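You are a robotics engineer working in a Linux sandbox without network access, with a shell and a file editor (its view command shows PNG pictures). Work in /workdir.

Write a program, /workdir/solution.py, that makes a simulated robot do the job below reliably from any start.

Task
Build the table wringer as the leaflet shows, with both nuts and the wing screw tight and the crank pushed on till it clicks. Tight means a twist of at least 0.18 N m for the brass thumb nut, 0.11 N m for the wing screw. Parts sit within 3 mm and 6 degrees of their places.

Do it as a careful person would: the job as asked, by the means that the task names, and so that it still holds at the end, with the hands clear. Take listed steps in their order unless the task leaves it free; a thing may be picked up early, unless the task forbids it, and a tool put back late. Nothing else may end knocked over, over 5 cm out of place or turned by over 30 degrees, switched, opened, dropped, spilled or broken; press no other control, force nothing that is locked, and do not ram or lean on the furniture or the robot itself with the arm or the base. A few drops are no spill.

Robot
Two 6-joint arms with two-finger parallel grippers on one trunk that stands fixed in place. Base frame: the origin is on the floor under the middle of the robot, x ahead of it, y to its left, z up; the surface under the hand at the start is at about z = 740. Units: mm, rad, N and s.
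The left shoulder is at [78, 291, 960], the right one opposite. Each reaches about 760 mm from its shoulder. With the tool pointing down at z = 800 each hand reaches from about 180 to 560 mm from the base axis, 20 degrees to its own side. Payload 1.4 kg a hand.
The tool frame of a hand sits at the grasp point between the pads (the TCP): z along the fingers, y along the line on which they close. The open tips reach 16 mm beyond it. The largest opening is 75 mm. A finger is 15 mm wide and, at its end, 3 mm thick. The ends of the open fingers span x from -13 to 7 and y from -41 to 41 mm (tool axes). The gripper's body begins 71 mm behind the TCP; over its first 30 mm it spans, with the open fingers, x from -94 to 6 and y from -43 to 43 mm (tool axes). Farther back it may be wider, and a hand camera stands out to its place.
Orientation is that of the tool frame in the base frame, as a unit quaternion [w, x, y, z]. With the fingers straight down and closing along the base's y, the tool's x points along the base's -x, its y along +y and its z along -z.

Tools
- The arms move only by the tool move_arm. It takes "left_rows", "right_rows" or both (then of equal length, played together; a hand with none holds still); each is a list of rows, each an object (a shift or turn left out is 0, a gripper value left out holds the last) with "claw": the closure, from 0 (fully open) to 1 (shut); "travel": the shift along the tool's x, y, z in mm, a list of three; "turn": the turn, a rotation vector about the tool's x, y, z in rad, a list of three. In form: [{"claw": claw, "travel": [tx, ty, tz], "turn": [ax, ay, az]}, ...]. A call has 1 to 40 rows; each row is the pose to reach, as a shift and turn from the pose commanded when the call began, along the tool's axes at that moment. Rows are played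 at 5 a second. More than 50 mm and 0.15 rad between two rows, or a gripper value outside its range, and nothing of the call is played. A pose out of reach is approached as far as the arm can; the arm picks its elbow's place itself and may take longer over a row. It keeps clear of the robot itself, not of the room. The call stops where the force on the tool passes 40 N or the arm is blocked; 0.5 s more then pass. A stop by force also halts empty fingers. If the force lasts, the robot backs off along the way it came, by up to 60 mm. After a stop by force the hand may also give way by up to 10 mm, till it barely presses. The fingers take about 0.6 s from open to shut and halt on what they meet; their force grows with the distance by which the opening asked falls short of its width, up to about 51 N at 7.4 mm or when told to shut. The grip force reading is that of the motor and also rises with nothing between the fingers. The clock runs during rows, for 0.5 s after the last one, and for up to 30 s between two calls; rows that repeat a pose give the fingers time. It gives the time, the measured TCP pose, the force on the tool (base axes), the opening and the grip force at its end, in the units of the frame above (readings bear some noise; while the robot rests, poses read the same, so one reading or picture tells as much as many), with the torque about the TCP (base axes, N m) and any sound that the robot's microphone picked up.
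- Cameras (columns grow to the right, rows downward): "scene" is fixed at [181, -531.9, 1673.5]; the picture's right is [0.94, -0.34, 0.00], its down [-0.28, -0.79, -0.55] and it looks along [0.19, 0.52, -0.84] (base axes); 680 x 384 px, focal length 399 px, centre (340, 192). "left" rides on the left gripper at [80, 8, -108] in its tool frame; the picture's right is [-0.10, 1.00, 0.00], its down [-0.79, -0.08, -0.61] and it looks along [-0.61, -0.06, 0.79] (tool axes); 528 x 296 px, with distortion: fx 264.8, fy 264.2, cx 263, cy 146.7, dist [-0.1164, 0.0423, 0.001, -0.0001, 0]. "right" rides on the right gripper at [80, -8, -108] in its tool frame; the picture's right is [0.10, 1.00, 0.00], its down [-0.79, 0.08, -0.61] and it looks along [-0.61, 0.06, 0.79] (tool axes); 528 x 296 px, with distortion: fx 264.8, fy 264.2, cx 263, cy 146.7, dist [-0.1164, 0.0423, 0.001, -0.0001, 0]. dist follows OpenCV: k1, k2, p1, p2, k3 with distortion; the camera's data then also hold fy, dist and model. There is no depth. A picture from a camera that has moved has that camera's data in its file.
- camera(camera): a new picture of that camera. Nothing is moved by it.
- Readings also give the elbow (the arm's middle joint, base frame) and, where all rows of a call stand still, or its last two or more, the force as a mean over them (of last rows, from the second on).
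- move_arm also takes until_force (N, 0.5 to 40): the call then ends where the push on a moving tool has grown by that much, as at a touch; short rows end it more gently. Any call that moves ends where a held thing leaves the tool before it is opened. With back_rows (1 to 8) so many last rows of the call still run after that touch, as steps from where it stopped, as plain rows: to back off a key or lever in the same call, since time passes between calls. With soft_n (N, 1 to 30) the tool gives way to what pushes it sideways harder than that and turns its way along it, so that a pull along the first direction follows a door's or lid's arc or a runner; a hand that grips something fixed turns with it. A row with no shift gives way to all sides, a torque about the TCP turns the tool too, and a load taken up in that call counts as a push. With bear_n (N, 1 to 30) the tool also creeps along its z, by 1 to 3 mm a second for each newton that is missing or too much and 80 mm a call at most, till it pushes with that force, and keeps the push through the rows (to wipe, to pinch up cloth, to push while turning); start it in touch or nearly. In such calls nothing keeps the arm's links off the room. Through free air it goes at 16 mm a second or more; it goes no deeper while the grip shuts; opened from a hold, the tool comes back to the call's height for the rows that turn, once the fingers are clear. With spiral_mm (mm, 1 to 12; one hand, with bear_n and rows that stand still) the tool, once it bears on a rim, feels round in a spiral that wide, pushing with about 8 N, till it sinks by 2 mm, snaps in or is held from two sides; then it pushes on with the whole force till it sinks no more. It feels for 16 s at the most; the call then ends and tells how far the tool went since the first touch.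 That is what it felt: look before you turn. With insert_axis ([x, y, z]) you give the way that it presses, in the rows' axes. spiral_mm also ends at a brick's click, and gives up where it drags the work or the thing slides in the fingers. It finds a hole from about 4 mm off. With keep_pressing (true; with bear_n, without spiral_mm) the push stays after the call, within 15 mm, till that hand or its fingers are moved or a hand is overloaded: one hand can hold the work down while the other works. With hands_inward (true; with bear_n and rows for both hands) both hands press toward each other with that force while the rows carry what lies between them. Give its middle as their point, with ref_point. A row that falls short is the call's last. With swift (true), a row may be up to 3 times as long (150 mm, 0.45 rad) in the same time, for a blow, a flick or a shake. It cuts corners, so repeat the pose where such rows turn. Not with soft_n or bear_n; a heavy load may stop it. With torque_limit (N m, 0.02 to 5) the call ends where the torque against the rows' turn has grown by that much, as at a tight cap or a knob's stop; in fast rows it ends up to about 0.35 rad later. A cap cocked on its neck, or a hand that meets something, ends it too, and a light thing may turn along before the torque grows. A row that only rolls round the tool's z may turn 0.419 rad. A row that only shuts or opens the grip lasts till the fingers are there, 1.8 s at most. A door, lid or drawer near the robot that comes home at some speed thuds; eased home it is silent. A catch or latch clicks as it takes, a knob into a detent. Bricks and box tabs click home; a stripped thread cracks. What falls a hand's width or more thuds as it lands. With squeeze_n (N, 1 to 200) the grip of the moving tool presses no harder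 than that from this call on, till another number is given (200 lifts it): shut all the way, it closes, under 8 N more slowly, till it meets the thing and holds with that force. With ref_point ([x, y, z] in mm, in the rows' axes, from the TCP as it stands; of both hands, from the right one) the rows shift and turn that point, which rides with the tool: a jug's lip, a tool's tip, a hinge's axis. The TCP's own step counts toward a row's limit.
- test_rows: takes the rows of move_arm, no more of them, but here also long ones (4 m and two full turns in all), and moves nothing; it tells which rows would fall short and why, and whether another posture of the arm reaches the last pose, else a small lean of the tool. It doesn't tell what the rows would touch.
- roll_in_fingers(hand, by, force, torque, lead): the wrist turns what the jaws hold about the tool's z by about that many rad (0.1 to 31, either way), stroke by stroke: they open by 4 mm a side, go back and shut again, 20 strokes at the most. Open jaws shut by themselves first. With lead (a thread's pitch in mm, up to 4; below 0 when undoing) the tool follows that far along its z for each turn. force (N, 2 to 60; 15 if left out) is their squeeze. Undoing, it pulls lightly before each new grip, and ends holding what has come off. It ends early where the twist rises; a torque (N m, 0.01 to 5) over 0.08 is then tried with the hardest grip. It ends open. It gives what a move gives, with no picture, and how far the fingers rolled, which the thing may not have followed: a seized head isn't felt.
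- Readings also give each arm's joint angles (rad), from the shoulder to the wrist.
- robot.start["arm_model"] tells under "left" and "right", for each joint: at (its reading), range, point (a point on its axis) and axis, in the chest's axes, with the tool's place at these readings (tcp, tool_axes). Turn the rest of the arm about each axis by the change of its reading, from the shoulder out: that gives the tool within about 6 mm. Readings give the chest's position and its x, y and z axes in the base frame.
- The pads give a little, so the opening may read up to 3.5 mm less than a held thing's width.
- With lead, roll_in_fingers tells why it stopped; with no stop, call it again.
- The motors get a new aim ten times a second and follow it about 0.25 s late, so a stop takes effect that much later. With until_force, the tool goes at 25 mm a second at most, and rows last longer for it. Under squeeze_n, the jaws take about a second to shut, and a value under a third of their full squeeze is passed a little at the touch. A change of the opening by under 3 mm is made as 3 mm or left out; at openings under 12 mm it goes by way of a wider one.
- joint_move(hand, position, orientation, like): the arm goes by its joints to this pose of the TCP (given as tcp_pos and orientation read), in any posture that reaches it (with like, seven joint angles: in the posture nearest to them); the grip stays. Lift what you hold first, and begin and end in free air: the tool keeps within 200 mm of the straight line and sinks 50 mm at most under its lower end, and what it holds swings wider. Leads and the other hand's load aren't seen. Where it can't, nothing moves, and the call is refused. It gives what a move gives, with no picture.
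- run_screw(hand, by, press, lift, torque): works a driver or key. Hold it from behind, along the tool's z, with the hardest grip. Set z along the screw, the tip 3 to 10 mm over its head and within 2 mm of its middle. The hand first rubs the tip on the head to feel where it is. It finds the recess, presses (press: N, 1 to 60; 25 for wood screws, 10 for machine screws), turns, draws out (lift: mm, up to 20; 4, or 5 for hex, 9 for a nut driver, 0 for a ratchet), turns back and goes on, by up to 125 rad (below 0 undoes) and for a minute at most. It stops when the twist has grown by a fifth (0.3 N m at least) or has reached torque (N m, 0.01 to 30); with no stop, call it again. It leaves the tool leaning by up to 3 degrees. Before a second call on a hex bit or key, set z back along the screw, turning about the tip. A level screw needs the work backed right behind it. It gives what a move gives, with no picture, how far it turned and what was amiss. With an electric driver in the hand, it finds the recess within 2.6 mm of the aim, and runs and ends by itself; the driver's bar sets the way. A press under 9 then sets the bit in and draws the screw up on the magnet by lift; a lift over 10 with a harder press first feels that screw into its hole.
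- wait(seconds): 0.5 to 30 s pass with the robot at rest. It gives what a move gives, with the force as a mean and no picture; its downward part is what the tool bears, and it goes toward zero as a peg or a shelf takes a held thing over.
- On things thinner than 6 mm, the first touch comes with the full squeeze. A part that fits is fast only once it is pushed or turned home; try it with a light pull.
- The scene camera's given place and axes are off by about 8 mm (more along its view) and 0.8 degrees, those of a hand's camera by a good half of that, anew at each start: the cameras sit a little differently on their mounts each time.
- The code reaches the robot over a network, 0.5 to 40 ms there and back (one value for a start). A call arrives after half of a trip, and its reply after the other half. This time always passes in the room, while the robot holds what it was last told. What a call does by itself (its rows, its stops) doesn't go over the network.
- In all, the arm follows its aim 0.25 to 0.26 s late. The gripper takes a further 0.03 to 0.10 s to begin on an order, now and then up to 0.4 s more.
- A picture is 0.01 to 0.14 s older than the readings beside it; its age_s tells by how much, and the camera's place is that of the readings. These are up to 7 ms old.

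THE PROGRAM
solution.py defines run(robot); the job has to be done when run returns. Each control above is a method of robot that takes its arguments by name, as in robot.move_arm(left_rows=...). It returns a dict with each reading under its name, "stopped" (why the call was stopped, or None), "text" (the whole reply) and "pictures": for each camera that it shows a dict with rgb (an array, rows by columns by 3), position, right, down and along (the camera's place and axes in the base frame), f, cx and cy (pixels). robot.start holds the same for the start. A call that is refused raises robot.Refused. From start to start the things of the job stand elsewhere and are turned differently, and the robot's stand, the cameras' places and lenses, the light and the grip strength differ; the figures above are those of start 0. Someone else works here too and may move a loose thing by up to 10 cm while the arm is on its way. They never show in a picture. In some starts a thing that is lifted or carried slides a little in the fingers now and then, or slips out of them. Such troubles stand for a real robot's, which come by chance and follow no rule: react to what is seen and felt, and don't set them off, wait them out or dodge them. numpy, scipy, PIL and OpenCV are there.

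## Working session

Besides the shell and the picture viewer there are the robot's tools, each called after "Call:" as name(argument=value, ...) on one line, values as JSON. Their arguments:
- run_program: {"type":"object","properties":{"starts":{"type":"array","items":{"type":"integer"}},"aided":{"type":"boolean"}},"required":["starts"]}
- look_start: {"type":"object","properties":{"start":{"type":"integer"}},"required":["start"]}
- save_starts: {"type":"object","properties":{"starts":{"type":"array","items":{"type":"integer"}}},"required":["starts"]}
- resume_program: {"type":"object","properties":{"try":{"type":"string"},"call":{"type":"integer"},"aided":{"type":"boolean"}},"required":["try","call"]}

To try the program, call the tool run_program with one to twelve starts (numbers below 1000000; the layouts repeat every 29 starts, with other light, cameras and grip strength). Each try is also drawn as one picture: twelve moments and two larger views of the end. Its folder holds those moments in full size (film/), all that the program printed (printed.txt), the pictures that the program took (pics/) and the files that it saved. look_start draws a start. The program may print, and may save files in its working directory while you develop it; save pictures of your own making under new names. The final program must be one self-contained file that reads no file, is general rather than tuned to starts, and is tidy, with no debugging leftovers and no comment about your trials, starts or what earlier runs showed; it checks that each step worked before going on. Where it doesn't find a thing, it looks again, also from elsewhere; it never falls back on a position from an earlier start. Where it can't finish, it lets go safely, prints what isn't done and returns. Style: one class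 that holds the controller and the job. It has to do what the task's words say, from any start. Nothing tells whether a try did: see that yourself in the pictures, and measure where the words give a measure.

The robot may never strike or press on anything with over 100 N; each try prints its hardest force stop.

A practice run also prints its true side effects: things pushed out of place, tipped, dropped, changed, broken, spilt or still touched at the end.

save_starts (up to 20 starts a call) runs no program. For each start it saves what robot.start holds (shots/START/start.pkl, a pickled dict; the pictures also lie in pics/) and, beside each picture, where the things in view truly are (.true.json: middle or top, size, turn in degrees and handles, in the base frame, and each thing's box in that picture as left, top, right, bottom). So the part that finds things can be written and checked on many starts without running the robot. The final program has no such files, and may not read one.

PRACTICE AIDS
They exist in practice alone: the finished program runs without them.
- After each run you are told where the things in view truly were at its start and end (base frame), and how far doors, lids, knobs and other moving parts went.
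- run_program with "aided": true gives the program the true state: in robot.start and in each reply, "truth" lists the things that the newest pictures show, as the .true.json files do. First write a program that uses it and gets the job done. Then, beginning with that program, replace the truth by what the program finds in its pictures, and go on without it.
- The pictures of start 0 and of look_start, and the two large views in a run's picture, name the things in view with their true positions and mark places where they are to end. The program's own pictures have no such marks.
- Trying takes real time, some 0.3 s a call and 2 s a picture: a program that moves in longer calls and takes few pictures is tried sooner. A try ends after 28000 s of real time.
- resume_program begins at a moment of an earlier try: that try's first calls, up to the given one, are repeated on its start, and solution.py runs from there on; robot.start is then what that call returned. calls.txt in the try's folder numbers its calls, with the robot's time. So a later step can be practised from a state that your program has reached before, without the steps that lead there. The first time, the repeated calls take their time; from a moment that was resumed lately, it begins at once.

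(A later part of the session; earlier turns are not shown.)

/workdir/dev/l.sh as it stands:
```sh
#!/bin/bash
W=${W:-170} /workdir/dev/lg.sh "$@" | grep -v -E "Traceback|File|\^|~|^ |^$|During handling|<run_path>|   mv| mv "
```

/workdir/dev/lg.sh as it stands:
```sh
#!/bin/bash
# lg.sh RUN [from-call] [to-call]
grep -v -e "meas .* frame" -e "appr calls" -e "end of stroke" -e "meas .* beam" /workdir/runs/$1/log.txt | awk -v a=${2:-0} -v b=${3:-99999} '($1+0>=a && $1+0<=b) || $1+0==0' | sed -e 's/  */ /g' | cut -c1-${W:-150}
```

```bash
cd /workdir; cat src/n_job.py
```

```text
    # -- putting parts in -----------------------------------------------------------------------

    def bring(self, thing, goal):
        """Picks a thing up with a grip that suits its goal, if need be by way of other places."""
        for _ in range(8):
            cost = self.pick_cost(thing)
            hold = self.rough_hold(thing) if cost > POOR else None
            if hold:
                self.tug(thing, hold)
                continue
            if np.isinf(cost):
                thing.lost = not thing.seat
                raise Setback(f"the {thing.kind} is out of reach")
            leg = self.plan(thing, goal)[0]
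            self.pick(thing, leg)
            if leg.end is goal:
                return leg
            self.set_down(thing, leg.end, leg.end.poses[leg.last])
        raise Setback(f"the {thing.kind} does not get nearer to its place")

    def seat_tool(self, leg, mm):
        """The tool's pose that holds a leg's part at a distance from its seat."""
        return (self.frame.pose @ shift(mm * leg.spot.axis + leg.aside) @ leg.spot.pose @ leg.turn
                @ inv(leg.thing.held))

    def offset(self, leg):
        """The way from the seat to the held part, in the frame's axes."""
        return (inv(self.frame.pose) @ self.tool(leg.hand) @ leg.thing.held - leg.spot.pose)[:3, 3]

    def level(self, leg):
        return self.offset(leg) @ leg.spot.axis

    def advance(self, leg, way, steer=False, step=4, **options):
        """Shifts a part along the frame's axes; the order keeps its lead on the lagging arm.

        Steering also makes up for what the part is off the line into its seat."""
        hand, tool, held = leg.hand, self.tool(leg.hand), leg.thing.held
        motion = shift(self.frame.pose[:3, :3] @ way)
        if steer:
            part, goal = tool @ held, self.seat_tool(leg, self.level(leg)) @ held
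            turn = spin("z", 0.6 * yaw_of(goal @ inv(part)) * (leg.thing.model.radius > 70))
            motion = motion @ shift(0.8 * (goal - part)[:3, 3]) @ about(part[:3, 3], turn)
        here, there = self.aim(hand, np.array([tool, motion @ tool]))
        order = there @ inv(here) @ self.order[hand]
        return self.play(hand, self.line(self.order[hand], [order], step), hold=1, **options)

    def creep(self, leg, axis, mm, steer_above=np.inf, free_above=np.inf):
        """Leads a part down an axis in small steps, to a level; tells whether it got there."""
        levels, step = [self.offset(leg) @ axis], 2.5 if axis[2] else 4.5
        while levels[-1] > mm + 1:
            self.advance(leg, -min(step, levels[-1] - mm + step - 2) * axis, levels[-1] > steer_above)
            levels.append(self.offset(leg) @ axis)
            push = self.reply[leg.hand + "_force"] @ self.frame.pose[:3, :3] @ axis
            patience = 6 if levels[-1] > free_above else 3
            stuck = len(levels) >= patience and levels[-patience] - levels[-1] < 1.5
            if levels[-1] > mm + 1 and (push > 16 or stuck):
                return False
        return True

    def feel(self, leg, mm):
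        """Feels round with a part that has caught; tells whether it then sank in below a level."""
        hand = leg.hand
        self.relax(hand)
        way = -leg.spot.axis @ self.frame.pose[:3, :3].T @ self.tool(hand)[:3, :3]
        self.play(hand, [self.order[hand]], hold=0, bear_n=7, spiral_mm=5, insert_axis=way.tolist())
        self.order[hand] = self.reading(hand)
        self.shake(hand, 0.4 * DEG)
        return self.level(leg) < mm and norm(np.cross(self.offset(leg), leg.spot.axis)) < 8

    def centre(self, leg):
        """Finds the middle of a roller's play between the cheeks by feel; its ends are out of sight."""
        along, ends = np.array([1.0, 0, 0]), []
        self.advance(leg, (leg.spot.touches[0] - 15 - self.level(leg)) * leg.spot.axis)
        for side, mm in ((1, 7), (-1, 19)):
            self.advance(leg, side * mm * along)
            self.creep(leg, -side * along, -18)
            ends.append(self.offset(leg)[0])
        tool, thing = self.tool(leg.hand), leg.thing
        if ends[0] - ends[1] < 22:
            thing.held = thing.gripped = (inv(tool) @ shift(-np.mean(ends) * self.frame.pose[:3, 0])
                                          @ tool @ thing.held)
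        self.advance(leg, 12 * along)

    def line_up(self, leg):
        """Looks at the part and the frame together."""
        pic = self.look(leg.hand)
        if not self.anchor(pic) and self.misplaced(pic):
            self.jolted.add(leg.hand)
            raise Setback("the frame is not where it was")
        fit = self.check_load(leg.hand, pic)
        if fit.share < 0.4 and fit.count > 40 and self.level(leg) > leg.spot.touches[0]:
            raise Setback(f"the {leg.thing.kind} can't be made out in the fingers")
        slid = untwist(leg.thing.held @ leg.thing.grip)
        if norm(slid[:3]) + 40 * norm(slid[3:]) > 6 and not self.feasible(
                leg.hand, np.array([self.seat_tool(leg, mm) for mm in (self.level(leg), leg.drop)]), 0.02):
            raise Setback(f"the {leg.thing.kind} has slid in the fingers")

    def lead_in(self, leg):
        """Leads a part past each point at which it may catch; tells whether it got to its seat."""
        spot, end, seen = leg.spot, leg.drop or leg.spot.rest - 1, np.inf
        touches = [touch for touch in spot.touches if touch > end]
        deep = spot.rest + np.clip(min(spot.touches) - spot.rest - 5.5, 2, 4.5)
        deep = max(min(spot.touches) - 12, leg.drop + 4) if leg.drop else deep
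        for touch in touches + [end]:
            last, mm = touch == end, max(touch - 6, end)
            if last:
                leg.aside = spot.bias
            way = self.level(leg) - touch - (5 if last else 9)
            count = int(np.ceil((way - 2) / 20))
            clear = all(self.advance(leg, -way / count * spot.axis, True, 6, until_force=22)
                        for _ in range(count))
            if clear and touch < seen - 40 and not last:
                seen = touch
                self.line_up(leg)
            limits = (-np.inf, np.inf) if last else (touch + 1, touch + 2)
            if not (clear and self.creep(leg, spot.axis, mm, *limits)):
                if self.level(leg) < deep:
                    break
                if not self.feel(leg, max(mm - 3, deep)):
                    return False
            if "roller" in spot.kind and touch == touches[0]:
                self.centre(leg)
        if self.level(leg) < leg.drop - 5 and leg.drop:
            self.advance(leg, (leg.drop - self.level(leg)) * spot.axis, True)
        return True

    def insert(self, thing, leg, spot):
        """Brings a part into its seat, trying a little aside where it catches, and lets go of it."""
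        leg.thing, leg.spot, leg.aside = thing, spot, np.zeros(3)
        leg.turn = inv(leg.end.pose) @ leg.end.ends[leg.last]
        leg.drop = norm((leg.end.poses - leg.end.ends)[leg.last][:3, 3])
        hovers = np.array([self.seat_tool(leg, spot.free + more) for more in (24, 12, 0)])
        self.travel(leg.hand, next((T for T in hovers if self.feasible(leg.hand, T[None], 0.06)), hovers[-1]))
        self.settle(leg.hand)
        try:
            self.line_up(leg)
            self.advance(leg, np.zeros(3), True)
            sight = (self.tool(leg.hand) @ self.mount[leg.hand])[:3, 2] @ self.frame.pose[:3, :3]
            sight = (2.5, 0, 0) if "roller" in spot.kind else unit(sight * (1 - spot.axis))
            for _ in ASIDES:
                leg.aside = np.multiply(ASIDES[thing.snags % len(ASIDES)], sight)
                thing.snags += 1
                if self.lead_in(leg):
                    if spot.kind == "crank":
                        self.relax(leg.hand)
                    pose = self.frame.pose @ shift(spot.rest * spot.axis + leg.aside) @ spot.pose @ (
                        np.eye(4) if spot.kind == "crank" else leg.turn)
                    self.let_go(leg.hand, pose, leg.end.slack)
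                    return self.attach(thing, spot, pose)
                if leg.hand in self.jolted:
                    break
                self.advance(leg, (spot.touches[0] + 14 - self.level(leg)) * spot.axis, step=6)
                self.settle(leg.hand)
                self.advance(leg, (spot.touches[0] + 12 - self.level(leg)) * spot.axis, True)
            raise Setback(f"the {thing.kind} does not go in")
        except Setback:
            if thing.hand:
                self.mishaps[leg.hand].append(self.seat_tool(leg, leg.drop))
                self.advance(leg, (spot.free - self.level(leg)) * spot.axis, step=8)
            raise

    def gauge(self, pic, thing, heights):
        """Measures the way from a part's seat to the part, trying some heights.

        Gives that way, or None, and whether the part would have had to show in its seat."""
        anchored = self.anchor(pic)
        back, others = inv(self.eye(pic)), self.occluders(pic, thing)
        axis = self.frame.pose[:3, :3] @ thing.seat.axis
        turns = WOBBLES.get(thing.kind, np.eye(4)[None])
        *sideways, lengthwise, k = grid((-1.5, 0, 1.5), (-1.5, 0, 1.5), np.arange(-4, 4.1), range(len(turns)))
        motions = shift(*np.roll([*sideways, lengthwise], int(thing.seat.axis[0]), 0)) @ turns[k]
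        spread = np.diag([1.0] * 3 + [(1 / thing.model.radius) ** 2] * 3) + thing.model.slack
        fits = []
        for height in heights:
            T = back @ shift((height - self.height(thing)) * axis) @ thing.pose
            fits.append(seek(pic, thing.model, T, motions, spread, others))
            if fits[-1].share > 0.8 and fits[-1].count > 35:
                break
        merits = [(fit.share - 0.1 * (k > 0)) * (fit.count >= 12) for k, fit in enumerate(fits)]
        if max(merits) <= 0.6:
            return None, anchored and fits[0].count > 30
        pose = inv(back) @ fits[np.argmax(merits)].T
        offset = (inv(self.frame.pose) @ pose - thing.seat.pose)[:3, 3]
        thing.pose = (shift((offset @ thing.seat.axis - self.height(thing)) * axis) @ thing.pose
                      @ spin("z", yaw_of(inv(thing.pose) @ pose) * (thing.kind == "screw")))
        return offset, True

    def inspect(self, thing, hand):
        """Tells whether a part sits in its place; a doubt is settled by views from elsewhere."""
        spot, faults, blanks = thing.seat, 0, 0
        heights = np.r_[spot.rest, np.arange(spot.rest + 8, spot.touches[0] + 4, 8)]
        points = apply(thing.pose, thing.model.points)
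        for view in range(7):
            offset, exposed = self.gauge(self.look_at(points) if view else self.look(hand), thing, heights)
            if offset is None:
                blanks += exposed
            elif offset @ spot.axis < spot.rest + 6 and norm(offset[:2]) < LOOSE.get(thing.kind, np.inf):
                return True
            else:
                faults += 1
            if faults == 2 or blanks == 4:
                break
        thing.lost = not faults
        return False

    def turning(self, thing, spot):
        """The hand, the grip and the range of angles with which a nut or screw is best turned."""
        thread, choices = THREADS[thing.kind], []
        angles = np.arange(144) * 5 * DEG
        for hand, tilt in product(HANDS, (0, 10, 20, 30)):
            grip = grips([(0, 0, thread.height)], (0,), (tilt,), 0, (thread.depth,)).poses[0]
            tools = self.frame.pose @ spot.pose @ spin("z", angles[:72]) @ grip
            good = self.reach(hand, np.stack([tools, shift(0, 0, spot.rest) @ tools])).min(0) > 0.07
            if good.any():
                good[good] = self.clearance(hand, tools[good], thread.opening, [thing], alone=True) > 4
                runs = np.flatnonzero(np.r_[True, ~np.tile(good, 2), True]) - 1
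                k = np.diff(runs).argmax()
                low, high = angles[runs[k] + 1], angles[runs[k + 1] - 1]
                arc = min(high - low, np.pi)
                arc -= (arc + 1e-6) % thread.sector - 1e-6
                choices.append(Record(hand=hand, grip=grip, arc=arc, low=(low + high - arc) / 2,
                                      merit=arc / DEG - tilt))
        best = max(choices, key=lambda choice: choice.merit, default=None)
        return best if best and best.arc > 85 * DEG else None

    def tighten(self, thing, spot):
        """Turns a nut or screw down, stroke by stroke, till it resists with the twist asked for."""
        thread, way = THREADS[thing.kind], self.turning(thing, spot)
        if way is None:
            raise Setback(f"no hand can turn the {thing.kind}")
        hand, middle, high = way.hand, way.low + way.arc / 2, way.low + way.arc + 0.05

        def tools(angles):
            at = shift(thing.pose[:3, 3]) @ spin("z", yaw_of(self.frame.pose) + angles)
            return at @ way.grip

        def arc(a, b, step):
            return self.aim(hand, tools(np.linspace(a, b, int(abs(b - a) / step) + 2)[1:]))

        self.travel(hand, self.raised(hand, tools(middle), 35), thread.opening)
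        self.settle(hand)
        self.gauge(self.look(hand), thing, [self.height(thing)])
        self.approach(hand, tools(middle), 2, 1, 8)
        angle, friction, held, tight = middle, [], True, False
        for stroke in range(int((self.height(thing) + 6) / PITCH * 2 * np.pi / way.arc)):
            if stroke % 5 == 4:
                self.gauge(self.look(hand), thing, [self.height(thing)])
            start = high - (high - yaw_of(inv(self.frame.pose) @ thing.pose)) % thread.sector
            self.play(hand, arc(angle, start, 0.26), hold=1, swift=True)
            self.set_fingers(hand, 0, squeeze_n=30)
            angle, held = start, self.width(hand) > thread.least
            if held:
                step = 0.13 if self.height(thing) > 2 else 0.08
                free = self.play(hand, arc(start, way.low, step), hold=0, torque_limit=0.15)
                angle = way.low if free else middle + wrap(yaw_of(self.tool(hand) @ inv(tools(middle))))
                friction += [self.reply[hand + "_torque"][2]] * free
                enough, twists = np.clip(np.median(friction + [0.1]), 0.05, 0.2) + thread.twist, [0]
                while not (tight or free) and angle > way.low - 0.1:
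                    angle -= 0.05
                    self.move(hand, tools(angle), hold=1)
                    twists.append(self.reply[hand + "_torque"][2])
                    tight = min(twists[-2:]) >= enough
            self.set_fingers(hand, thread.opening, squeeze_n=200)
            sunk = min(PITCH * (start - angle) / 2 / np.pi, max(self.height(thing), 0))
            thing.pose = shift(0, 0, -sunk) @ thing.pose @ spin("z", angle - start)
            if tight or not held:
                break
        self.play(hand, arc(angle, middle, 0.11), hold=0)
        self.move(hand, self.raised(hand, tools(middle), 35), 8)
        if not held:
            thing.sits = self.inspect(thing, hand)
        if not tight:
            raise Setback(f"the {thing.kind} does not get tight")

    def pushing(self, crank, spot):
        """The best way to push on the crank's hub, as a leg; None if there is none."""
        tools, axis = self.frame.pose @ spot.pose @ PUSHES.poses, self.frame.pose[:3, 0]
        ways, best = shift(np.outer((-2, 30, -45), axis))[:, None] @ tools, (np.inf, None)
        for hand in HANDS:
            margin = self.reach(hand, ways).min(0)
            for k in np.argsort(np.where(margin > 0.04, PUSHES.costs + 2 * np.maximum(
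                    1 - margin / 0.25, 0) ** 2, np.inf))[:min((margin > 0.04).sum(), 60)]:
                gap = self.clearance(hand, ways[:2, k], 0, [crank] + self.all_of("wooden roller"), alone=True)
                cost = PUSHES.costs[k] + 2 * max(1 - margin[k] / 0.25, 0) ** 2 + 3 * max(
                    1 - gap.min() / 15, 0) ** 2
                if gap.min() > 4 and cost < best[0]:
                    best = cost, Record(hand=hand, spot=spot, aside=np.zeros(3), turn=np.eye(4), cost=cost,
                                        thing=Record(held=inv(PUSHES.poses[k]), model=crank.model))
        return best[1]

    def click_home(self, crank, spot):
        """Pushes the crank, which hangs loosely on its shaft, along the shaft till it clicks."""
        leg = self.pushing(crank, spot)
        if leg is None:
            raise Setback("no hand can push the crank home")
        self.travel(leg.hand, self.seat_tool(leg, 30), 0)
        self.settle(leg.hand)
        self.anchor(self.look(leg.hand))
        for _ in range(28):
            if (not self.advance(leg, -4 * spot.axis, True, 3) or self.clicked or self.level(leg) < -14
                    or self.reply[leg.hand + "_force"] @ self.frame.pose[:3, 0] > 33):
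                break
        self.move(leg.hand, self.seat_tool(leg, 30), 8)
        crank.sits = self.inspect(crank, leg.hand)
        if not (crank.sits and self.clicked):
            raise Setback("the crank does not click home")

    def height(self, thing):
        """How far a part in the frame is known to be from its seat."""
        return apply(inv(self.frame.pose), thing.pose[:3, 3]) @ thing.seat.axis - (
            thing.seat.pose[:3, 3] @ thing.seat.axis)

    def install(self, spot):
        """Brings one part to its seat, and sees to it that it sits there."""
        thing = next((thing for thing in self.things if thing.seat is spot), None)
        if thing is None or not (thing.sits or np.isinf(self.pick_cost(thing))):
            thing = thing or min((t for t in self.all_of(spot.kind) if not t.seat), key=self.pick_cost)
            leg, self.clicked = self.bring(thing, self.seating(spot, wary=True)), False
            self.insert(thing, leg, spot)
            thing.sits = spot.kind == "crank" or self.inspect(thing, leg.hand)
            if not thing.sits:
                raise Setback(f"the {thing.kind} does not sit in its place")
            if not spot.rest and spot.kind != "crank":
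                thing.pose = shift(0, 0, -self.height(thing)) @ thing.pose
        if spot.kind in THREADS:
            self.tighten(thing, spot)
        elif spot.kind == "crank" and not self.clicked:
            self.click_home(thing, spot)

    # -- the job --------------------------------------------------------------------------------

    def search(self, tries):
        """Looks for the things that have fallen or were moved, beginning where they were last."""
        lost = [thing.pose[:3, 3] for thing in self.things if thing.lost]
        if any(map(self.missing, GROUPS)):
            away = norm(CELLS[:, None, :2] - np.array(lost)[:, :2]).min(1) if lost else abs(CELLS[:, 1]) / 8
            self.comb(np.exp(-(away / 110) ** 2) + 0.03 * np.exp(-(away / 350) ** 2), [], tries)

    def recover(self):
        """Frees a hand that was stopped, puts back what a hand holds, and finds what is lost."""
        jolted, self.jolted = self.jolted, set()
        for hand in jolted:
            self.move(hand, self.raised(hand, self.tool(hand), 45), 8, until_force=18)
        for thing in filter(None, self.load.values()):
            self.put_back(thing)
        if jolted:
            self.refind_frame()
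        self.search(12)
        for thing in self.things:
            if thing.lost and thing.seat:
                thing.lost = False
                thing.sits = self.inspect(thing, "left")
        lacking = [kind for group in GROUPS for kind in self.missing(group)]
        if lacking:
            raise Setback("not found: " + ", ".join(lacking))
        self.tell_ends(*self.all_of("wooden roller"))

    def persist(self, action, *arguments, tries=7):
        """Does a step; after a setback it puts things in order and begins the step anew."""
        for attempt in range(1, tries + 1):
            try:
                self.recover()
                return action(*arguments)
            except Setback as setback:
                print(f"Setback: {setback}.")
                if attempt == tries:
                    raise

    def release(self, hand):
        """Puts back what a hand holds; failing that, lowers it on to whatever is under it."""
        try:
            self.put_back(self.load[hand])
        except Setback:
            if self.load[hand]:
                self.move(hand, shift(0, 0, TABLE - self.tool(hand)[2, 3]) @ self.tool(hand), 5, until_force=15)
                self.let_go(hand, self.tool(hand) @ self.load[hand].held, 10)

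    def withdraw(self):
        """Sets down what the hands hold, and takes them out of the way."""
        for hand in sorted(HANDS, key=lambda hand: not self.load[hand]):
            try:
                if self.load[hand]:
                    self.release(hand)
                self.go(hand, PARKED[hand])
            except Setback as setback:
                print(f"The {hand} hand stays where it is: {setback}.")

    def work(self):
        """Does the job, or tells what is left of it."""
        spots = [spot for step in STEPS for spot in step]
        try:
            self.learn_cameras()
            self.survey()
            self.persist(self.place_frame)
            while spots:
                self.persist(self.install, spots[0])
                spots.pop(0)
            print("The wringer is built.")
        except Exception as trouble:
            print(f"Stopped, as {trouble}. Not done: " + ", ".join(spot.kind for spot in spots) + ".")
        self.withdraw()
```

```bash
cd /workdir; cat src/l_hands.py; cat src/m_walk.py
```

```text
    # -- picking up and putting down ------------------------------------------------------------

    def approach(self, hand, target, tolerance=1.2, tries=3, step=4.0):
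        """Goes slowly to a pose, and makes up for what the readings say is missing."""
        if not self.move(hand, target, step, hold=1):
            raise self.halted(hand)
        for _ in range(tries):
            miss = target[:3, 3] - self.tool(hand)[:3, 3]
            if norm(miss) < tolerance:
                break
            self.play(hand, [shift(0.6 * miss * min(1, 4 / norm(miss))) @ self.order[hand]], hold=1)
        if norm((target - self.tool(hand))[:3, 3]) > 10:
            self.mishaps[hand].append(target)
            self.move(hand, self.backed(self.tool(hand), 20), 8)
            raise Setback(f"the {hand} hand does not get to where it was sent")

    def pick(self, thing, leg):
        hand, width = leg.hand, GRIPS[thing.kind].width
        turn = inv(leg.start.pose) @ leg.start.poses[leg.first]

        def target():
            return thing.pose @ turn @ leg.grip

        openings = np.minimum(width + np.array([24, 17, 10, 7]), OPEN)
        room = [self.clearance(hand, np.array([target(), self.backed(target(), 20)]), w, [thing]).min()
                for w in openings]
        opening = openings[np.argmax(np.minimum(room, 5))]
        self.travel(hand, self.backed(target(), 40), opening)
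        self.find_again(thing, hand)
        self.move(hand, self.backed(target(), 16), 12, hold=0)
        self.approach(hand, target(), 1.8, 2)
        self.set_fingers(hand, 0)
        if not width - 4.5 < self.width(hand) < width + 2.5:
            self.set_fingers(hand, opening)
            self.move(hand, self.backed(target(), 40), 10)
            self.doubt(thing, 12, 0.15)
            self.mishaps[hand].append(target())
            raise Setback(f"the grip on the {thing.kind} missed")
        held = inv(self.tool(hand)) @ thing.pose @ turn
        slip = untwist(held @ leg.grip) * (1, 0, 1, 0, 1, 0)
        thing.held = thing.gripped = twist(slip) @ inv(leg.grip)
        if not thing.seat:
            thing.home = self.resting(thing, thing.pose)
        thing.hand, thing.seat, thing.grip, self.load[hand] = hand, None, leg.grip, thing
        self.move(hand, shift(leg.start.way[1:]) @ target(), [8] + [20] * (len(leg.start.way) - 2))
        fit = self.check_load(hand, self.look(hand))
        if fit.share < 0.4 and fit.count > 40 and thing.model.radius > 70:
            self.move(hand, self.raised(hand, self.tool(hand), 25), 8)
            if self.check_load(hand, self.look(hand)).share < 0.4:
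                raise Setback(f"the {thing.kind} can't be made out in the fingers")

    def tug(self, thing, hold):
        """Brings a thing that has no proper grip to a better place, by a rough hold."""
        hand, opening, grip = hold.hand, TUGS[thing.kind].width, inv(thing.pose) @ hold.tool
        best = min(hold.ways, key=lambda way: way.cost + min(self.cost_there(thing, way.way), 8))
        self.travel(hand, self.backed(hold.tool, 35), opening)
        self.find_again(thing, hand)
        tool = thing.pose @ grip
        self.move(hand, self.backed(tool, 14), 12, hold=0)
        self.approach(hand, tool, 1.8, 2)
        self.mishaps[hand].append(tool)
        if thing.kind in FLAT_THINGS:
            tool = shift(0, 0, -21) @ tool
        else:
            self.set_fingers(hand, 0, squeeze_n=20)
        if self.width(hand) > 0.6 or thing.kind == "pan":
            self.move(hand, shift([best.up, best.way + best.up, best.way]) @ tool, (6, 8, 6))
            thing.pose = shift(best.way) @ thing.pose
        self.set_fingers(hand, opening, squeeze_n=200)
        self.move(hand, self.backed(self.tool(hand), np.array([[15], [70]])), (6, 15))
        thing.lost = True
        self.collect([self.look(hand)])
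        self.recover()

    def find_again(self, thing, hand):
        """Measures the thing that a hand is about to take; failing that, from elsewhere."""
        self.settle(hand)
        self.loosen(thing, 1.5, 1.5 / thing.model.radius)
        fit = self.locate(self.look(hand), thing, 0.65, insist=True)
        if not fit.good:
            here, opening = self.truly(hand, self.order[hand]), self.opening[hand]
            pic = self.look_at(apply(thing.pose, thing.model.points), [hand])
            fit = self.locate(pic, thing, 0.65, insist=True)
            self.travel(hand, here, opening)
            self.settle(hand)
        if not fit.good:
            thing.lost = True
            raise Setback(f"the {thing.kind} is not where it was")

    def check_load(self, hand, pic):
        """Finds how the thing sits in the fingers; tells whether it could be made out."""
        thing, back, others = self.load[hand], inv(self.mount[hand]), self.occluders(pic, self.load[hand])
        J = untwist(inv(thing.gripped) @ twist(1e-4 * np.eye(6)) @ thing.gripped).T / 1e-4
        spread = J @ np.diag(np.array([1.5, 0.3, 1.2, 0.012, 0.04, 0.012]) ** 2) @ J.T + thing.model.slack
        fit = fit_edges(pic, thing.model, back @ thing.gripped, spread, others, back @ thing.held,
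                        (5, 3, 2.5))
        for scale in (1, 2):
            if fit.share < 0.85 - 0.1 * scale:
                x, z, turn = grid(np.arange(-9, 9.1, 1.5), np.arange(-4.5, 15.1, 1.5),
                                  np.arange(-15, 15.1, 1.5) * scale / np.clip(thing.model.radius, 40, 60))
                slides = inv(thing.held) @ shift(x, 0, z) @ about((0, 0, 8), spin("y", turn)) @ thing.held
                other = seek(pic, thing.model, back @ thing.held, slides, spread, others)
                if other.share > max(fit.share + 0.15, 0.74):
                    fit, thing.gripped = other, self.mount[hand] @ other.T
        if fit.share > 0.6:
            thing.held = self.mount[hand] @ fit.T
        return fit

    def let_go(self, hand, pose, slack, doubt=(2.0, 0.03)):
        """Opens the fingers and draws back; the thing is then expected at a pose."""
        thing = self.load[hand]
        self.set_fingers(hand, self.width(hand) + slack + 2)
        thing.pose, thing.hand, self.load[hand] = pose, None, None
        self.doubt(thing, *doubt)
        tool = self.truly(hand, self.order[hand])
        self.move(hand, [self.backed(tool, 14), self.backed(tool, 38)], [6, 15], hold=1)
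        self.settle(hand)

    def set_down(self, thing, place, pose):
        """Lays a thing down level; one that has turned too far in the fingers, on its lowest edge."""
        hand = thing.hand
        self.travel(hand, shift(place.way[-1]) @ pose @ thing.grip)
        self.settle(hand)
        self.check_load(hand, self.look(hand))
        target = pose @ inv(thing.held)
        if not self.feasible(hand, np.array([target, self.backed(target, 35)]), 0.01):
            target = pose @ thing.grip
            low = [apply(T, thing.model.corners)[:, 2].min() for T in (pose, target @ thing.held)]
            target = shift(0, 0, max(low[0] - low[1], 0)) @ target
        if not self.move(hand, shift(0, 0, 12) @ target, 12, hold=0):
            raise self.halted(hand)
        self.move(hand, shift(0, 0, -1) @ target, 4, hold=1)
        self.let_go(hand, place.pose, 10, (3, 0.05))
        self.locate(self.look(hand), thing)

    def feasible(self, hand, tools, margin=0.04):
        """Whether a hand, as it is, can take all of some poses."""
        return (self.reach(hand, tools).min() > margin
                and self.clearance(hand, tools, self.width(hand), alone=True).min() > 0)

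    def put_back(self, thing):
        """Sets a thing down where it was taken from, or else on any place that the grip allows."""
        for place in [thing.home] + self.stopovers(thing):
            for pose in place.poses:
                if self.feasible(thing.hand, shift(place.way) @ pose @ thing.grip):
                    return self.set_down(thing, place, pose)
        raise Setback(f"there is no place to put down the {thing.kind}")

    # -- bringing the frame within reach --------------------------------------------------------

    def suits(self, pose):
        """Whether the pan and the rollers, from where they lie, can be brought to a frame at a pose."""
        kept, gaps = (self.things, self.frame), self.gaps_round_frame(pose, WORK_ZONE)
        staying = [thing for thing, gap in zip(self.things, gaps) if gap > 0 and thing is not self.frame]
        self.frame = thing_at("frame", pose)
        self.things = [self.frame] + staying
        try:
            for (spot,), thing in product((STEPS[0], STEPS[2], STEPS[3]), staying):
                if thing.kind == spot.kind and not (self.movable(thing) and self.pick_cost(thing) > POOR):
                    direct = not self.movable(thing) and self.bearable <= 2 * POOR
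                    if max(leg.cost for leg in self.plan(thing, self.seating(spot), direct)) > self.bearable:
                        return False
            return True
        except Setback:
            return False
        finally:
            self.things, self.frame = kept

    def stranded(self, pose):
        """The things that the frame would screen off at a pose; None if it can't be built there."""
        kept, screened = (self.things, self.frame), []
        self.frame = thing_at("frame", pose)
        self.things = [self.frame] + [thing for thing in self.things if thing.kind in FIXTURES]
        try:
            for spot in (spot for step in STEPS for spot in step):
                part = thing_at(spot.kind, pose @ spot.pose)
                self.things.append(part)
                costs = self.rate(part, self.seating(spot)).rated
                if (costs.min() > 5.5 or (spot.kind in THREADS and not self.turning(part, spot))
                        or (spot.kind == "crank" and not self.pushing(part, spot))):
                    return None
                if spot.kind == "board" and not any(
                        (costs + self.rate(part, place).rated).min() < 9.5 for place in self.perches(part)):
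                    return None
                screened += [thing for thing in kept[0] if thing.kind == spot.kind
                             and norm((thing.pose - pose)[:2, 3]) < 330 and not self.handy(thing)]
        finally:
            self.things, self.frame = kept
        return screened if all(map(self.movable, screened)) and self.suits(pose) else None

    @staticmethod
    def movable(thing):
        """Whether a thing may be set down elsewhere; a roller might roll away."""
        return thing.kind in GRIPS and "roller" not in thing.kind

    def gaps_round_frame(self, poses, zone):
        """How far each of the things lies outside a zone of the frame at each of some poses."""
        gaps = []
        for thing in self.things:
            points = apply(thing.pose, thing.model.points)
            points = points[points[:, 2] < TABLE + 60]
            if thing is self.frame or thing.lost or not len(points):
                gaps.append(np.full(poses.shape[:-2], FAR))
            else:
                points = points[np.unique((points[:, :2] / 15).round(), True, axis=0)[1]]
                gaps.append(outside(apply(inv(poses), points), zone).min(-1))
        return np.stack(gaps, -1)

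    def least_gaps(self):
        """How near the frame may come to each thing."""
        return np.minimum(self.gaps_round_frame(self.frame.pose, FOOTPRINT) - 4, 16)

    @staticmethod
    def cheek_tools(poses, end, grips):
        """Tool poses that hold one end of the frame, for each of its poses and each grip."""
        return (poses @ spin("z", (end < 0) * np.pi))[..., None, :, :] @ grips.poses

    def walks(self, stations):
        """Series of swings that end at one of some stations, the cheapest first."""
        fixed = np.array([not self.movable(thing) for thing in self.things])
        least, crowds = self.least_gaps(), self.gaps_round_frame(stations, WORK_ZONE) <= 0
        ends, angles = grid(SIGNS, np.r_[-50:0:5, 5:51:5] * DEG)
        motions = swinging(ends[:, None], angles[:, None], np.linspace(0, 1, 5))
        moves = [k for k in range(len(ends)) if self.swing_grip(ends[k], angles[k])]
        poses, paths = self.frame.pose[None], np.zeros((1, 0), int)
        touched, found = np.zeros((1, len(fixed)), bool), []
        while len(poses) and paths.shape[1] + 3 < min([walk.cost for walk in found] + [12]):
            node, move = grid(range(len(poses)), range(len(ends)) if paths.size else moves)
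            new = poses[node] @ motions[move, -1]
            misses = apart(new, stations)
            ahead = np.float32((~touched * 1.0) @ (crowds * (1 + 50 * fixed)).T + touched.sum(1)[:, None])
            best, miss = np.argsort((misses / 100 + ahead[node]).min(1)), misses.min(1)
            cells = np.c_[new[:, :2, 3] / (8 + 12 * (miss[:, None] > 100)), yaw_of(new) / 0.08]
            best = best[np.sort(np.unique(cells[best].round(), True, axis=0)[1])][:600]
            sweeps = poses[node[best], None] @ motions[move[best]]
            hit = self.gaps_round_frame(sweeps[:, 1:], FOOTPRINT).min(1) < least
            brink = apply_planes(self.table, apply(sweeps, CHEEKS))
            good = ~hit[:, fixed].any(1) & (brink < np.maximum(brink[:, :1] + 3, -25)).all((1, 2))
            tools = [self.cheek_tools(sweeps[good, ::2], ends[move[best[good]], None], grips)
                     for grips in CHEEK_GRIPS]
            tools = shift(0, 0, HEAVE) @ np.concatenate(tools, 2)
            good[good] = np.max([inverse(hand, tools)[1].min(1) for hand in HANDS], (0, 2)) > 0.2
            best = best[good]
            poses, paths = new[best], np.c_[paths[node[best]], move[best]]
            touched = touched[node[best]] | hit[good]
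            there = np.flatnonzero(miss[best] < 40)
            for k, hit in zip(there, self.gaps_round_frame(poses[there], WORK_ZONE) <= 0):
                if not hit[fixed].any():
                    found.append(Record(
                        swings=list(zip(ends[paths[k]], angles[paths[k]])), pose=poses[k],
                        in_way=[self.things[i] for i in np.flatnonzero(touched[k] | hit)],
                        cost=paths.shape[1] + (touched[k] | hit).sum() + miss[best[k]] / 15))
        return sorted(found, key=lambda walk: walk.cost)

    def swing_grip(self, end, angle):
        """The hand, the grip and its width that suit a swing best; None if there is none."""
        poses, choices = self.frame.pose @ swinging(end, angle, np.linspace(0, 1, 5)), []
        for hand, grips in product(HANDS, CHEEK_GRIPS):
            tools = self.cheek_tools(poses, end, grips)
            ends = self.backed(tools[[0, -1]], 60)
            margin = self.reach(hand, np.r_[shift(0, 0, HEAVE) @ tools, ends]).min(0)
            for k in np.flatnonzero(margin > 0.1):
                opening = min(grips.width + 24, OPEN)
                way = np.array([self.backed(tools[0, k], mm) for mm in (0, 20, 40, 60)])
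                gap = min(self.clearance(hand, way, opening, alone=True).min(),
                          self.clearance(hand, tools[:, k], opening, [self.frame], alone=True).min())
                if gap > 4:
                    choices.append((min(margin[k], 0.35) - abs(grips.tilts[k]) / 250 + min(gap, 10) / 50,
                                    hand, inv(poses[0]) @ tools[0, k], grips.width))
        return max(choices, key=lambda choice: choice[0])[1:] if choices else None

    def heave(self, hand, poses, end, grip):
        """Carries one end of the frame along a way, making up for what the arm gives under it."""
        tools = shift(0, 0, HEAVE) @ poses @ grip

        def lag(k):
            miss = (tools[k] - self.tool(hand))[:3, 3]
            tipping = 0.6 * (HEAVE - miss[2]) * end * poses[k, :3, 0]
            return (miss - tipping) * (1, 1, 0)

        if self.move(hand, tools[0], 6, hold=1):
            lead = lag(0)
            if self.move(hand, shift(lead) @ tools, 12):
                self.move(hand, shift(lead + np.clip(lag(-1), -12, 12)) @ tools[-1], 6)

    def swing(self, end, angle, hand, grip, width):
        """Lifts one end of the frame a little and swings it round the other."""
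        opening = min(width + 24, OPEN)
        self.travel(hand, self.backed(self.frame.pose @ grip, 60), opening)
        self.settle(hand)
        if not self.anchor(self.look(hand)):
            self.refind_frame()
            return
        tool = self.frame.pose @ grip
        self.move(hand, self.backed(tool, 16), 12, hold=0)
        self.approach(hand, tool, 2.5, 1)
        self.set_fingers(hand, 0)
        held = inv(self.tool(hand)) @ self.frame.pose
        if width - 4 < self.width(hand) < width + 6:
            self.heave(hand, self.frame.pose @ swinging(end, angle, np.linspace(0, 1, 9)), end, grip)
            rise = self.tool(hand)[2, 3] - tool[2, 3]
            self.play(hand, self.line(self.order[hand], [shift(0, 0, -rise - 6) @ self.order[hand]], 4))
        self.relax(hand)
        pose = self.tool(hand) @ held
        self.frame.pose = flat(*pose[:2, 3], yaw_of(pose))
        self.doubt(self.frame, 7, 0.06)
        self.set_fingers(hand, opening)
        self.settle(hand)
        tool = self.truly(hand, self.order[hand])
        self.move(hand, [self.backed(tool, 15), self.backed(tool, 50), self.raised(hand, tool, 90)],
                  [6, 14, 14])
        if not self.anchor(self.look(hand)):
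            self.refind_frame()

    def refind_frame(self):
        """Looks at the frame from elsewhere."""
        points = apply(self.frame.pose, self.frame.model.points[::10])
        for mm in (3, 8, 14, 20, 30):
            self.loosen(self.frame, mm, mm / 200)
            if self.anchor(self.look_at(points)):
                return
        raise Setback("the frame is not where it should be")

    def parking(self, thing, walk):
        """A place where the frame will not come, and from which a thing can be fetched later."""
        sweep, pose = [], self.frame.pose
        for end, angle in walk.swings:
            sweep += list(pose @ swinging(end, angle, np.linspace(0, 1, 5)))
            pose = sweep[-1]
        zones = [(np.array(sweep + [pose]), FOOTPRINT), (pose[None], WORK_ZONE)]
        start, best = self.rate(thing, self.source(thing)), (POOR + 6, None)
        for room, spacing in ((22, 30), (12, 15)):
            poses, gap = self.free_spots(thing, zones, room, spacing)
            xy = apply(poses, thing.model.middle)[:, :2]
            spans = np.min([abs(norm(xy - shoulder(hand)[:2]) - 330) for hand in HANDS], 0)
            wish = spans + 0.25 * norm(xy - thing.pose[:2, 3]) - 3 * np.minimum(gap, 40)
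            for k in np.argsort(wish)[:30]:
                place, kept = self.resting(thing, poses[k]), self.frame.pose
                self.frame.pose = pose
                later = self.rate(thing, place).rated.min()
                self.frame.pose = kept
                cost = min((self.rate(thing, place).rated + start.rated).min(), 6) + later
                best = min(best, (cost, place), key=lambda b: b[0])
                if cost < 1.5:
                    break
            if best[0] < 5:
                break
        return best[1]

    def has_room(self, walk):
        """Whether all that is in the way of a walk can be put elsewhere."""
        kept = [thing.pose for thing in walk.in_way]
        try:
            for thing in walk.in_way:
                place = self.parking(thing, walk)
                if place is None:
                    return False
                thing.pose = place.pose
            return True
        finally:
            for thing, pose in zip(walk.in_way, kept):
                thing.pose = pose

    def next_walk(self):
        """The best walk for the frame, which may be none at all, with the things in its way."""
        def options():
            gaps = self.gaps_round_frame(self.frame.pose, WORK_ZONE)
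            near = [thing for thing, gap in zip(self.things, gaps) if gap <= 0 and self.movable(thing)]
            yield Record(swings=[], pose=self.frame.pose, in_way=near)
            stations = STATIONS[apply_planes(self.table, apply(STATIONS, CHEEKS)).max(1) < -25]
            for _ in range(6):
                walks = self.walks(stations) if len(stations) else []
                for _ in range(5):
                    if walks:
                        yield walks[0]
                        tried = walks[0].pose[None]
                        walks = [walk for walk in walks if apart(tried, walk.pose[None]) > 25]
                        stations = stations[apart(tried, stations)[0] > 50]

        for walk in options():
            screened = self.stranded(walk.pose)
            if screened is not None:
                things = list({id(thing): thing for thing in walk.in_way + screened}.values())
                walk.in_way = sorted(filter(self.handy, things), key=lambda thing: -thing.model.radius)
                if walk.swings:
                    sweep = self.frame.pose @ swinging(*walk.swings[0], np.linspace(0.25, 1, 4))
                    hit = self.gaps_round_frame(sweep, FOOTPRINT).min(0) < self.least_gaps()
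                    things = [self.things[k] for k in np.flatnonzero(hit)]
                if all(any(thing is other for other in walk.in_way) for thing in things):
                    if self.has_room(walk):
                        return walk
        self.bearable += POOR
        raise Setback("no way is found to bring the frame within reach")

    def place_frame(self):
        """Walks the frame, like a cupboard, to where both arms can work on it."""
        for _ in range(16):
            walk = self.next_walk()
            for thing in walk.in_way:
                place = self.parking(thing, walk)
                if place is None:
                    raise Setback(f"there is no room for the {thing.kind}")
                self.set_down(thing, place, place.poses[self.bring(thing, place).last])
            if not walk.swings:
                return
            grip = self.swing_grip(*walk.swings[0])
            if grip:
                self.swing(*walk.swings[0], *grip)
        raise Setback("the frame does not come within reach")
```

```bash
cd /workdir; W=200 dev/l.sh 043_start214 | tail -70
```

```text
620 1022s PLAN collar left cost 6.5 tilt 30 lean 0 at [-0.2 0. 10.9] [ 416.1 -148.7 740. ] -> [456.2 107.1 932. ] cpu 0.3
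624 1036s meas 624 collar share 0.90 n 80 sur 0 [-1.1 -0.1 -0.5] [ 0. 0. -0.]
628 1042s shut 18.5 [1.4, -3.5, 3.3]
630 1044s load 630 collar share 0.95 n 58 w 18.5 [ 0.3 -0. 0.3] [ 0. 0.3 -0. ]
632 1049s load 632 collar share 0.99 n 58 w 18.5 [ 0.3 -0. 0.3] [-0. 0.3 0. ]
636 1053s load 636 collar share 0.99 n 58 w 18.5 [0.3 0. 0.3] [-0. 0.2 0. ]
643 1060s creep to 21.0 True -0.8,-0.4,38.6 -0.1,0.3,29.9 0.0,-0.1,27.8 -0.1,0.5,24.0 -0.4,0.3,22.2 -0.8,0.3,19.9 F [7.0, -1.3, 3.1]
647 1064s creep to -1.0 False -0.3,0.6,4.0 -0.1,0.4,1.5 0.0,0.6,0.4 -0.4,0.4,0.1 F [5.6, 0.2, 7.2]
650 1067s GAUGE 650 collar [1.5 0.8 1.5] True 0.81/72 [ -2.6 -3.2 -119.9]
650 1067s CK collar cpu 147 rss 425
650 1067s INSTALL collar [-100. 16.5 192. ]
650 1067s PLAN collar left cost 3.1 tilt 10 lean 0 at [-0.1 0. 11. ] [158. 640.1 740. ] -> [292.2 -12.1 932. ] cpu 0.2
653 1074s meas 653 collar share 0.18 n 73 sur 4 BAD [12.1 -2.5 0.2] [ 0. -0. -0.1]
653 1074s meas 653 collar share 0.32 n 74 sur 0 BAD [1. 1.6 0.1] [ 0. -0. -0.]
655 1079s meas 655 collar share 0.10 n 69 sur 0 BAD [ 1.9 -0.3 -0. ] [-0. -0. -0.]
655 1079s meas 655 collar share 0.15 n 70 sur 1 BAD [ 1.9 -7.6 -0.1] [-0. 0. -0.]
657 1085s SETBACK the collar is not where it was
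657 1085s RECOVER
663 1096s meas 663 collar share 0.51 n 29 sur 0 BAD [ 0.4 -0.2 0.1] [ 0. -0. -0.]
663 1096s INSTALL collar [-100. 16.5 192. ]
663 1096s PLAN collar left cost 3.4 tilt -10 lean 0 at [ 0.1 0. 11. ] [374.1 732.7 740. ] -> [292.2 -12.1 932. ] cpu 0.2
666 1102s meas 666 collar share 0.28 n 71 sur 2 BAD [-9. -0.4 -0.2] [-0. 0. 0.1]
666 1102s meas 666 collar share 0.24 n 72 sur 3 BAD [-9.8 7.2 0. ] [0. 0. 0.]
669 1111s meas 669 collar share 0.07 n 67 sur 0 BAD [0.5 1.9 0.1] [ 0. -0. 0.]
669 1111s meas 669 collar share 0.23 n 67 sur 1 BAD [8.2 3.7 0.2] [ 0. -0. -0.]
672 1120s SETBACK the collar is not where it was
672 1120s RECOVER
680 1138s meas 680 collar share 0.54 n 38 sur 2 BAD [ 7.9 -3.5 0.3] [ 0. -0. -0.1]
680 1138s INSTALL collar [-100. 16.5 192. ]
680 1138s TUG collar left [580.6 781.6 740. ] z [ 62. 52. -59.] y [-64. 77. 0.] reach 0.017 tip [-0.2 -0.1 6.9]
683 1145s meas 683 collar share 0.24 n 80 sur 3 BAD [ 5.4 -10.4 0.3] [ 0. -0. -0.1]
683 1145s meas 683 collar share 0.38 n 77 sur 2 BAD [-2.4 8.5 0.1] [ 0. -0. 9.]
685 1150s meas 685 collar share 0.34 n 65 sur 11 BAD [ 6.9 22. 1.5] [ 0.1 -0.1 0. ]
685 1150s meas 685 collar share 0.13 n 56 sur 1 BAD [2.6 5.3 0.4] [ 0. -0. -0.]
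687 1156s SETBACK the collar is not where it was
687 1156s RECOVER
708 1209s meas 708 collar share 0.46 n 54 sur 0 BAD [-0. -0.1 -0.1] [-0. 0. 0.]
708 1209s INSTALL collar [-100. 16.5 192. ]
708 1209s PLAN collar left cost 3.5 tilt -10 lean 0 at [ 0.1 0. 11. ] [441.2 660. 740. ] -> [292.2 -12.1 932. ] cpu 0.2
711 1214s meas 711 collar share 0.10 n 72 sur 0 BAD [ 0. -4.3 -0.1] [-0. 0. -0.]
711 1214s meas 711 collar share 0.20 n 72 sur 3 BAD [10.9 -3.1 -0. ] [-0. -0. -0.]
713 1216s meas 713 collar share 0.00 n 0 sur 2713 BAD [-9.4 30.9 9. ] [9.4 2.7 0.4]
715 1220s SETBACK the collar is not where it was
715 1220s RECOVER
738 1272s meas 738 collar share 0.56 n 50 sur 0 BAD [ 0.1 0. -0.1] [-0. 0. -0.]
738 1272s INSTALL collar [-100. 16.5 192. ]
738 1272s PLAN collar left cost 3.1 tilt 10 lean 0 at [-0.1 0. 11. ] [337.3 675.6 740. ] -> [292.3 -12.1 932. ] cpu 0.3
741 1275s meas 741 collar share 0.30 n 66 sur 20 BAD [25.8 10.9 1.2] [ 0.2 -0.1 -0.1]
741 1275s meas 741 collar share 0.27 n 77 sur 1 BAD [ 5.2 -3.8 0.1] [ 0. -0. -0.]
743 1279s meas 743 collar share 0.00 n 0 sur 1721 BAD [16.4 15.5 16.8] [ 6.3 -5. -1.5]
745 1284s SETBACK the collar is not where it was
745 1284s RECOVER
758 1307s meas 758 collar share 0.58 n 20 sur 1 BAD [ 5.1 -1.2 0.2] [ 0. -0. -0.]
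758 1307s INSTALL collar [-100. 16.5 192. ]
758 1307s PLAN collar left cost 6.5 tilt 30 lean 0 at [-0.2 0. 10.9] [536.5 655. 740. ] -> [292.3 -12.1 932. ] cpu 1.8
761 1313s meas 761 collar share 0.26 n 82 sur 4 BAD [ 6.1 -10.6 0.1] [-0. -0. -0.1]
761 1313s meas 761 collar share 0.41 n 82 sur 1 BAD [-3.4 5.6 -0.3] [-0. 0. -7.]
763 1318s meas 763 collar share 0.10 n 75 sur 4 BAD [-8. 12.6 -0.1] [-0. 0. 0.1]
763 1318s meas 763 collar share 0.19 n 71 sur 0 BAD [-0.2 2.5 -0. ] [-0. 0. 0.]
765 1323s SETBACK the collar is not where it was
765 1323s RECOVER
783 1366s ARRIVAL left [-0.6 -7.9 -4.1]
784 1366s meas 784 collar share 0.41 n 51 sur 1 BAD [ 2. -6.9 -0.5] [-0.1 0. -0. ]
784 1366s INSTALL collar [-100. 16.5 192. ]
784 1366s PLAN collar left cost 6.2 tilt 30 lean 0 at [-0.2 0. 10.9] [383.7 772.8 740. ] -> [292.3 -12.1 932. ] cpu 0.4
787 1371s meas 787 collar share 0.25 n 87 sur 22 BAD [-21.2 -19.7 -2.4] [-0.3 0.2 0. ]
787 1371s meas 787 collar share 0.31 n 68 sur 1 BAD [-1.1 6. 0.2] [ 0. -0. 0.]
789 1375s meas 789 collar share 0.00 n 0 sur 2500 BAD [-7.5 22. 19.4] [8.6 1.7 1.3]
791 1380s SETBACK the collar is not where it was
791 1380s CK crash cpu 178 rss 425
```

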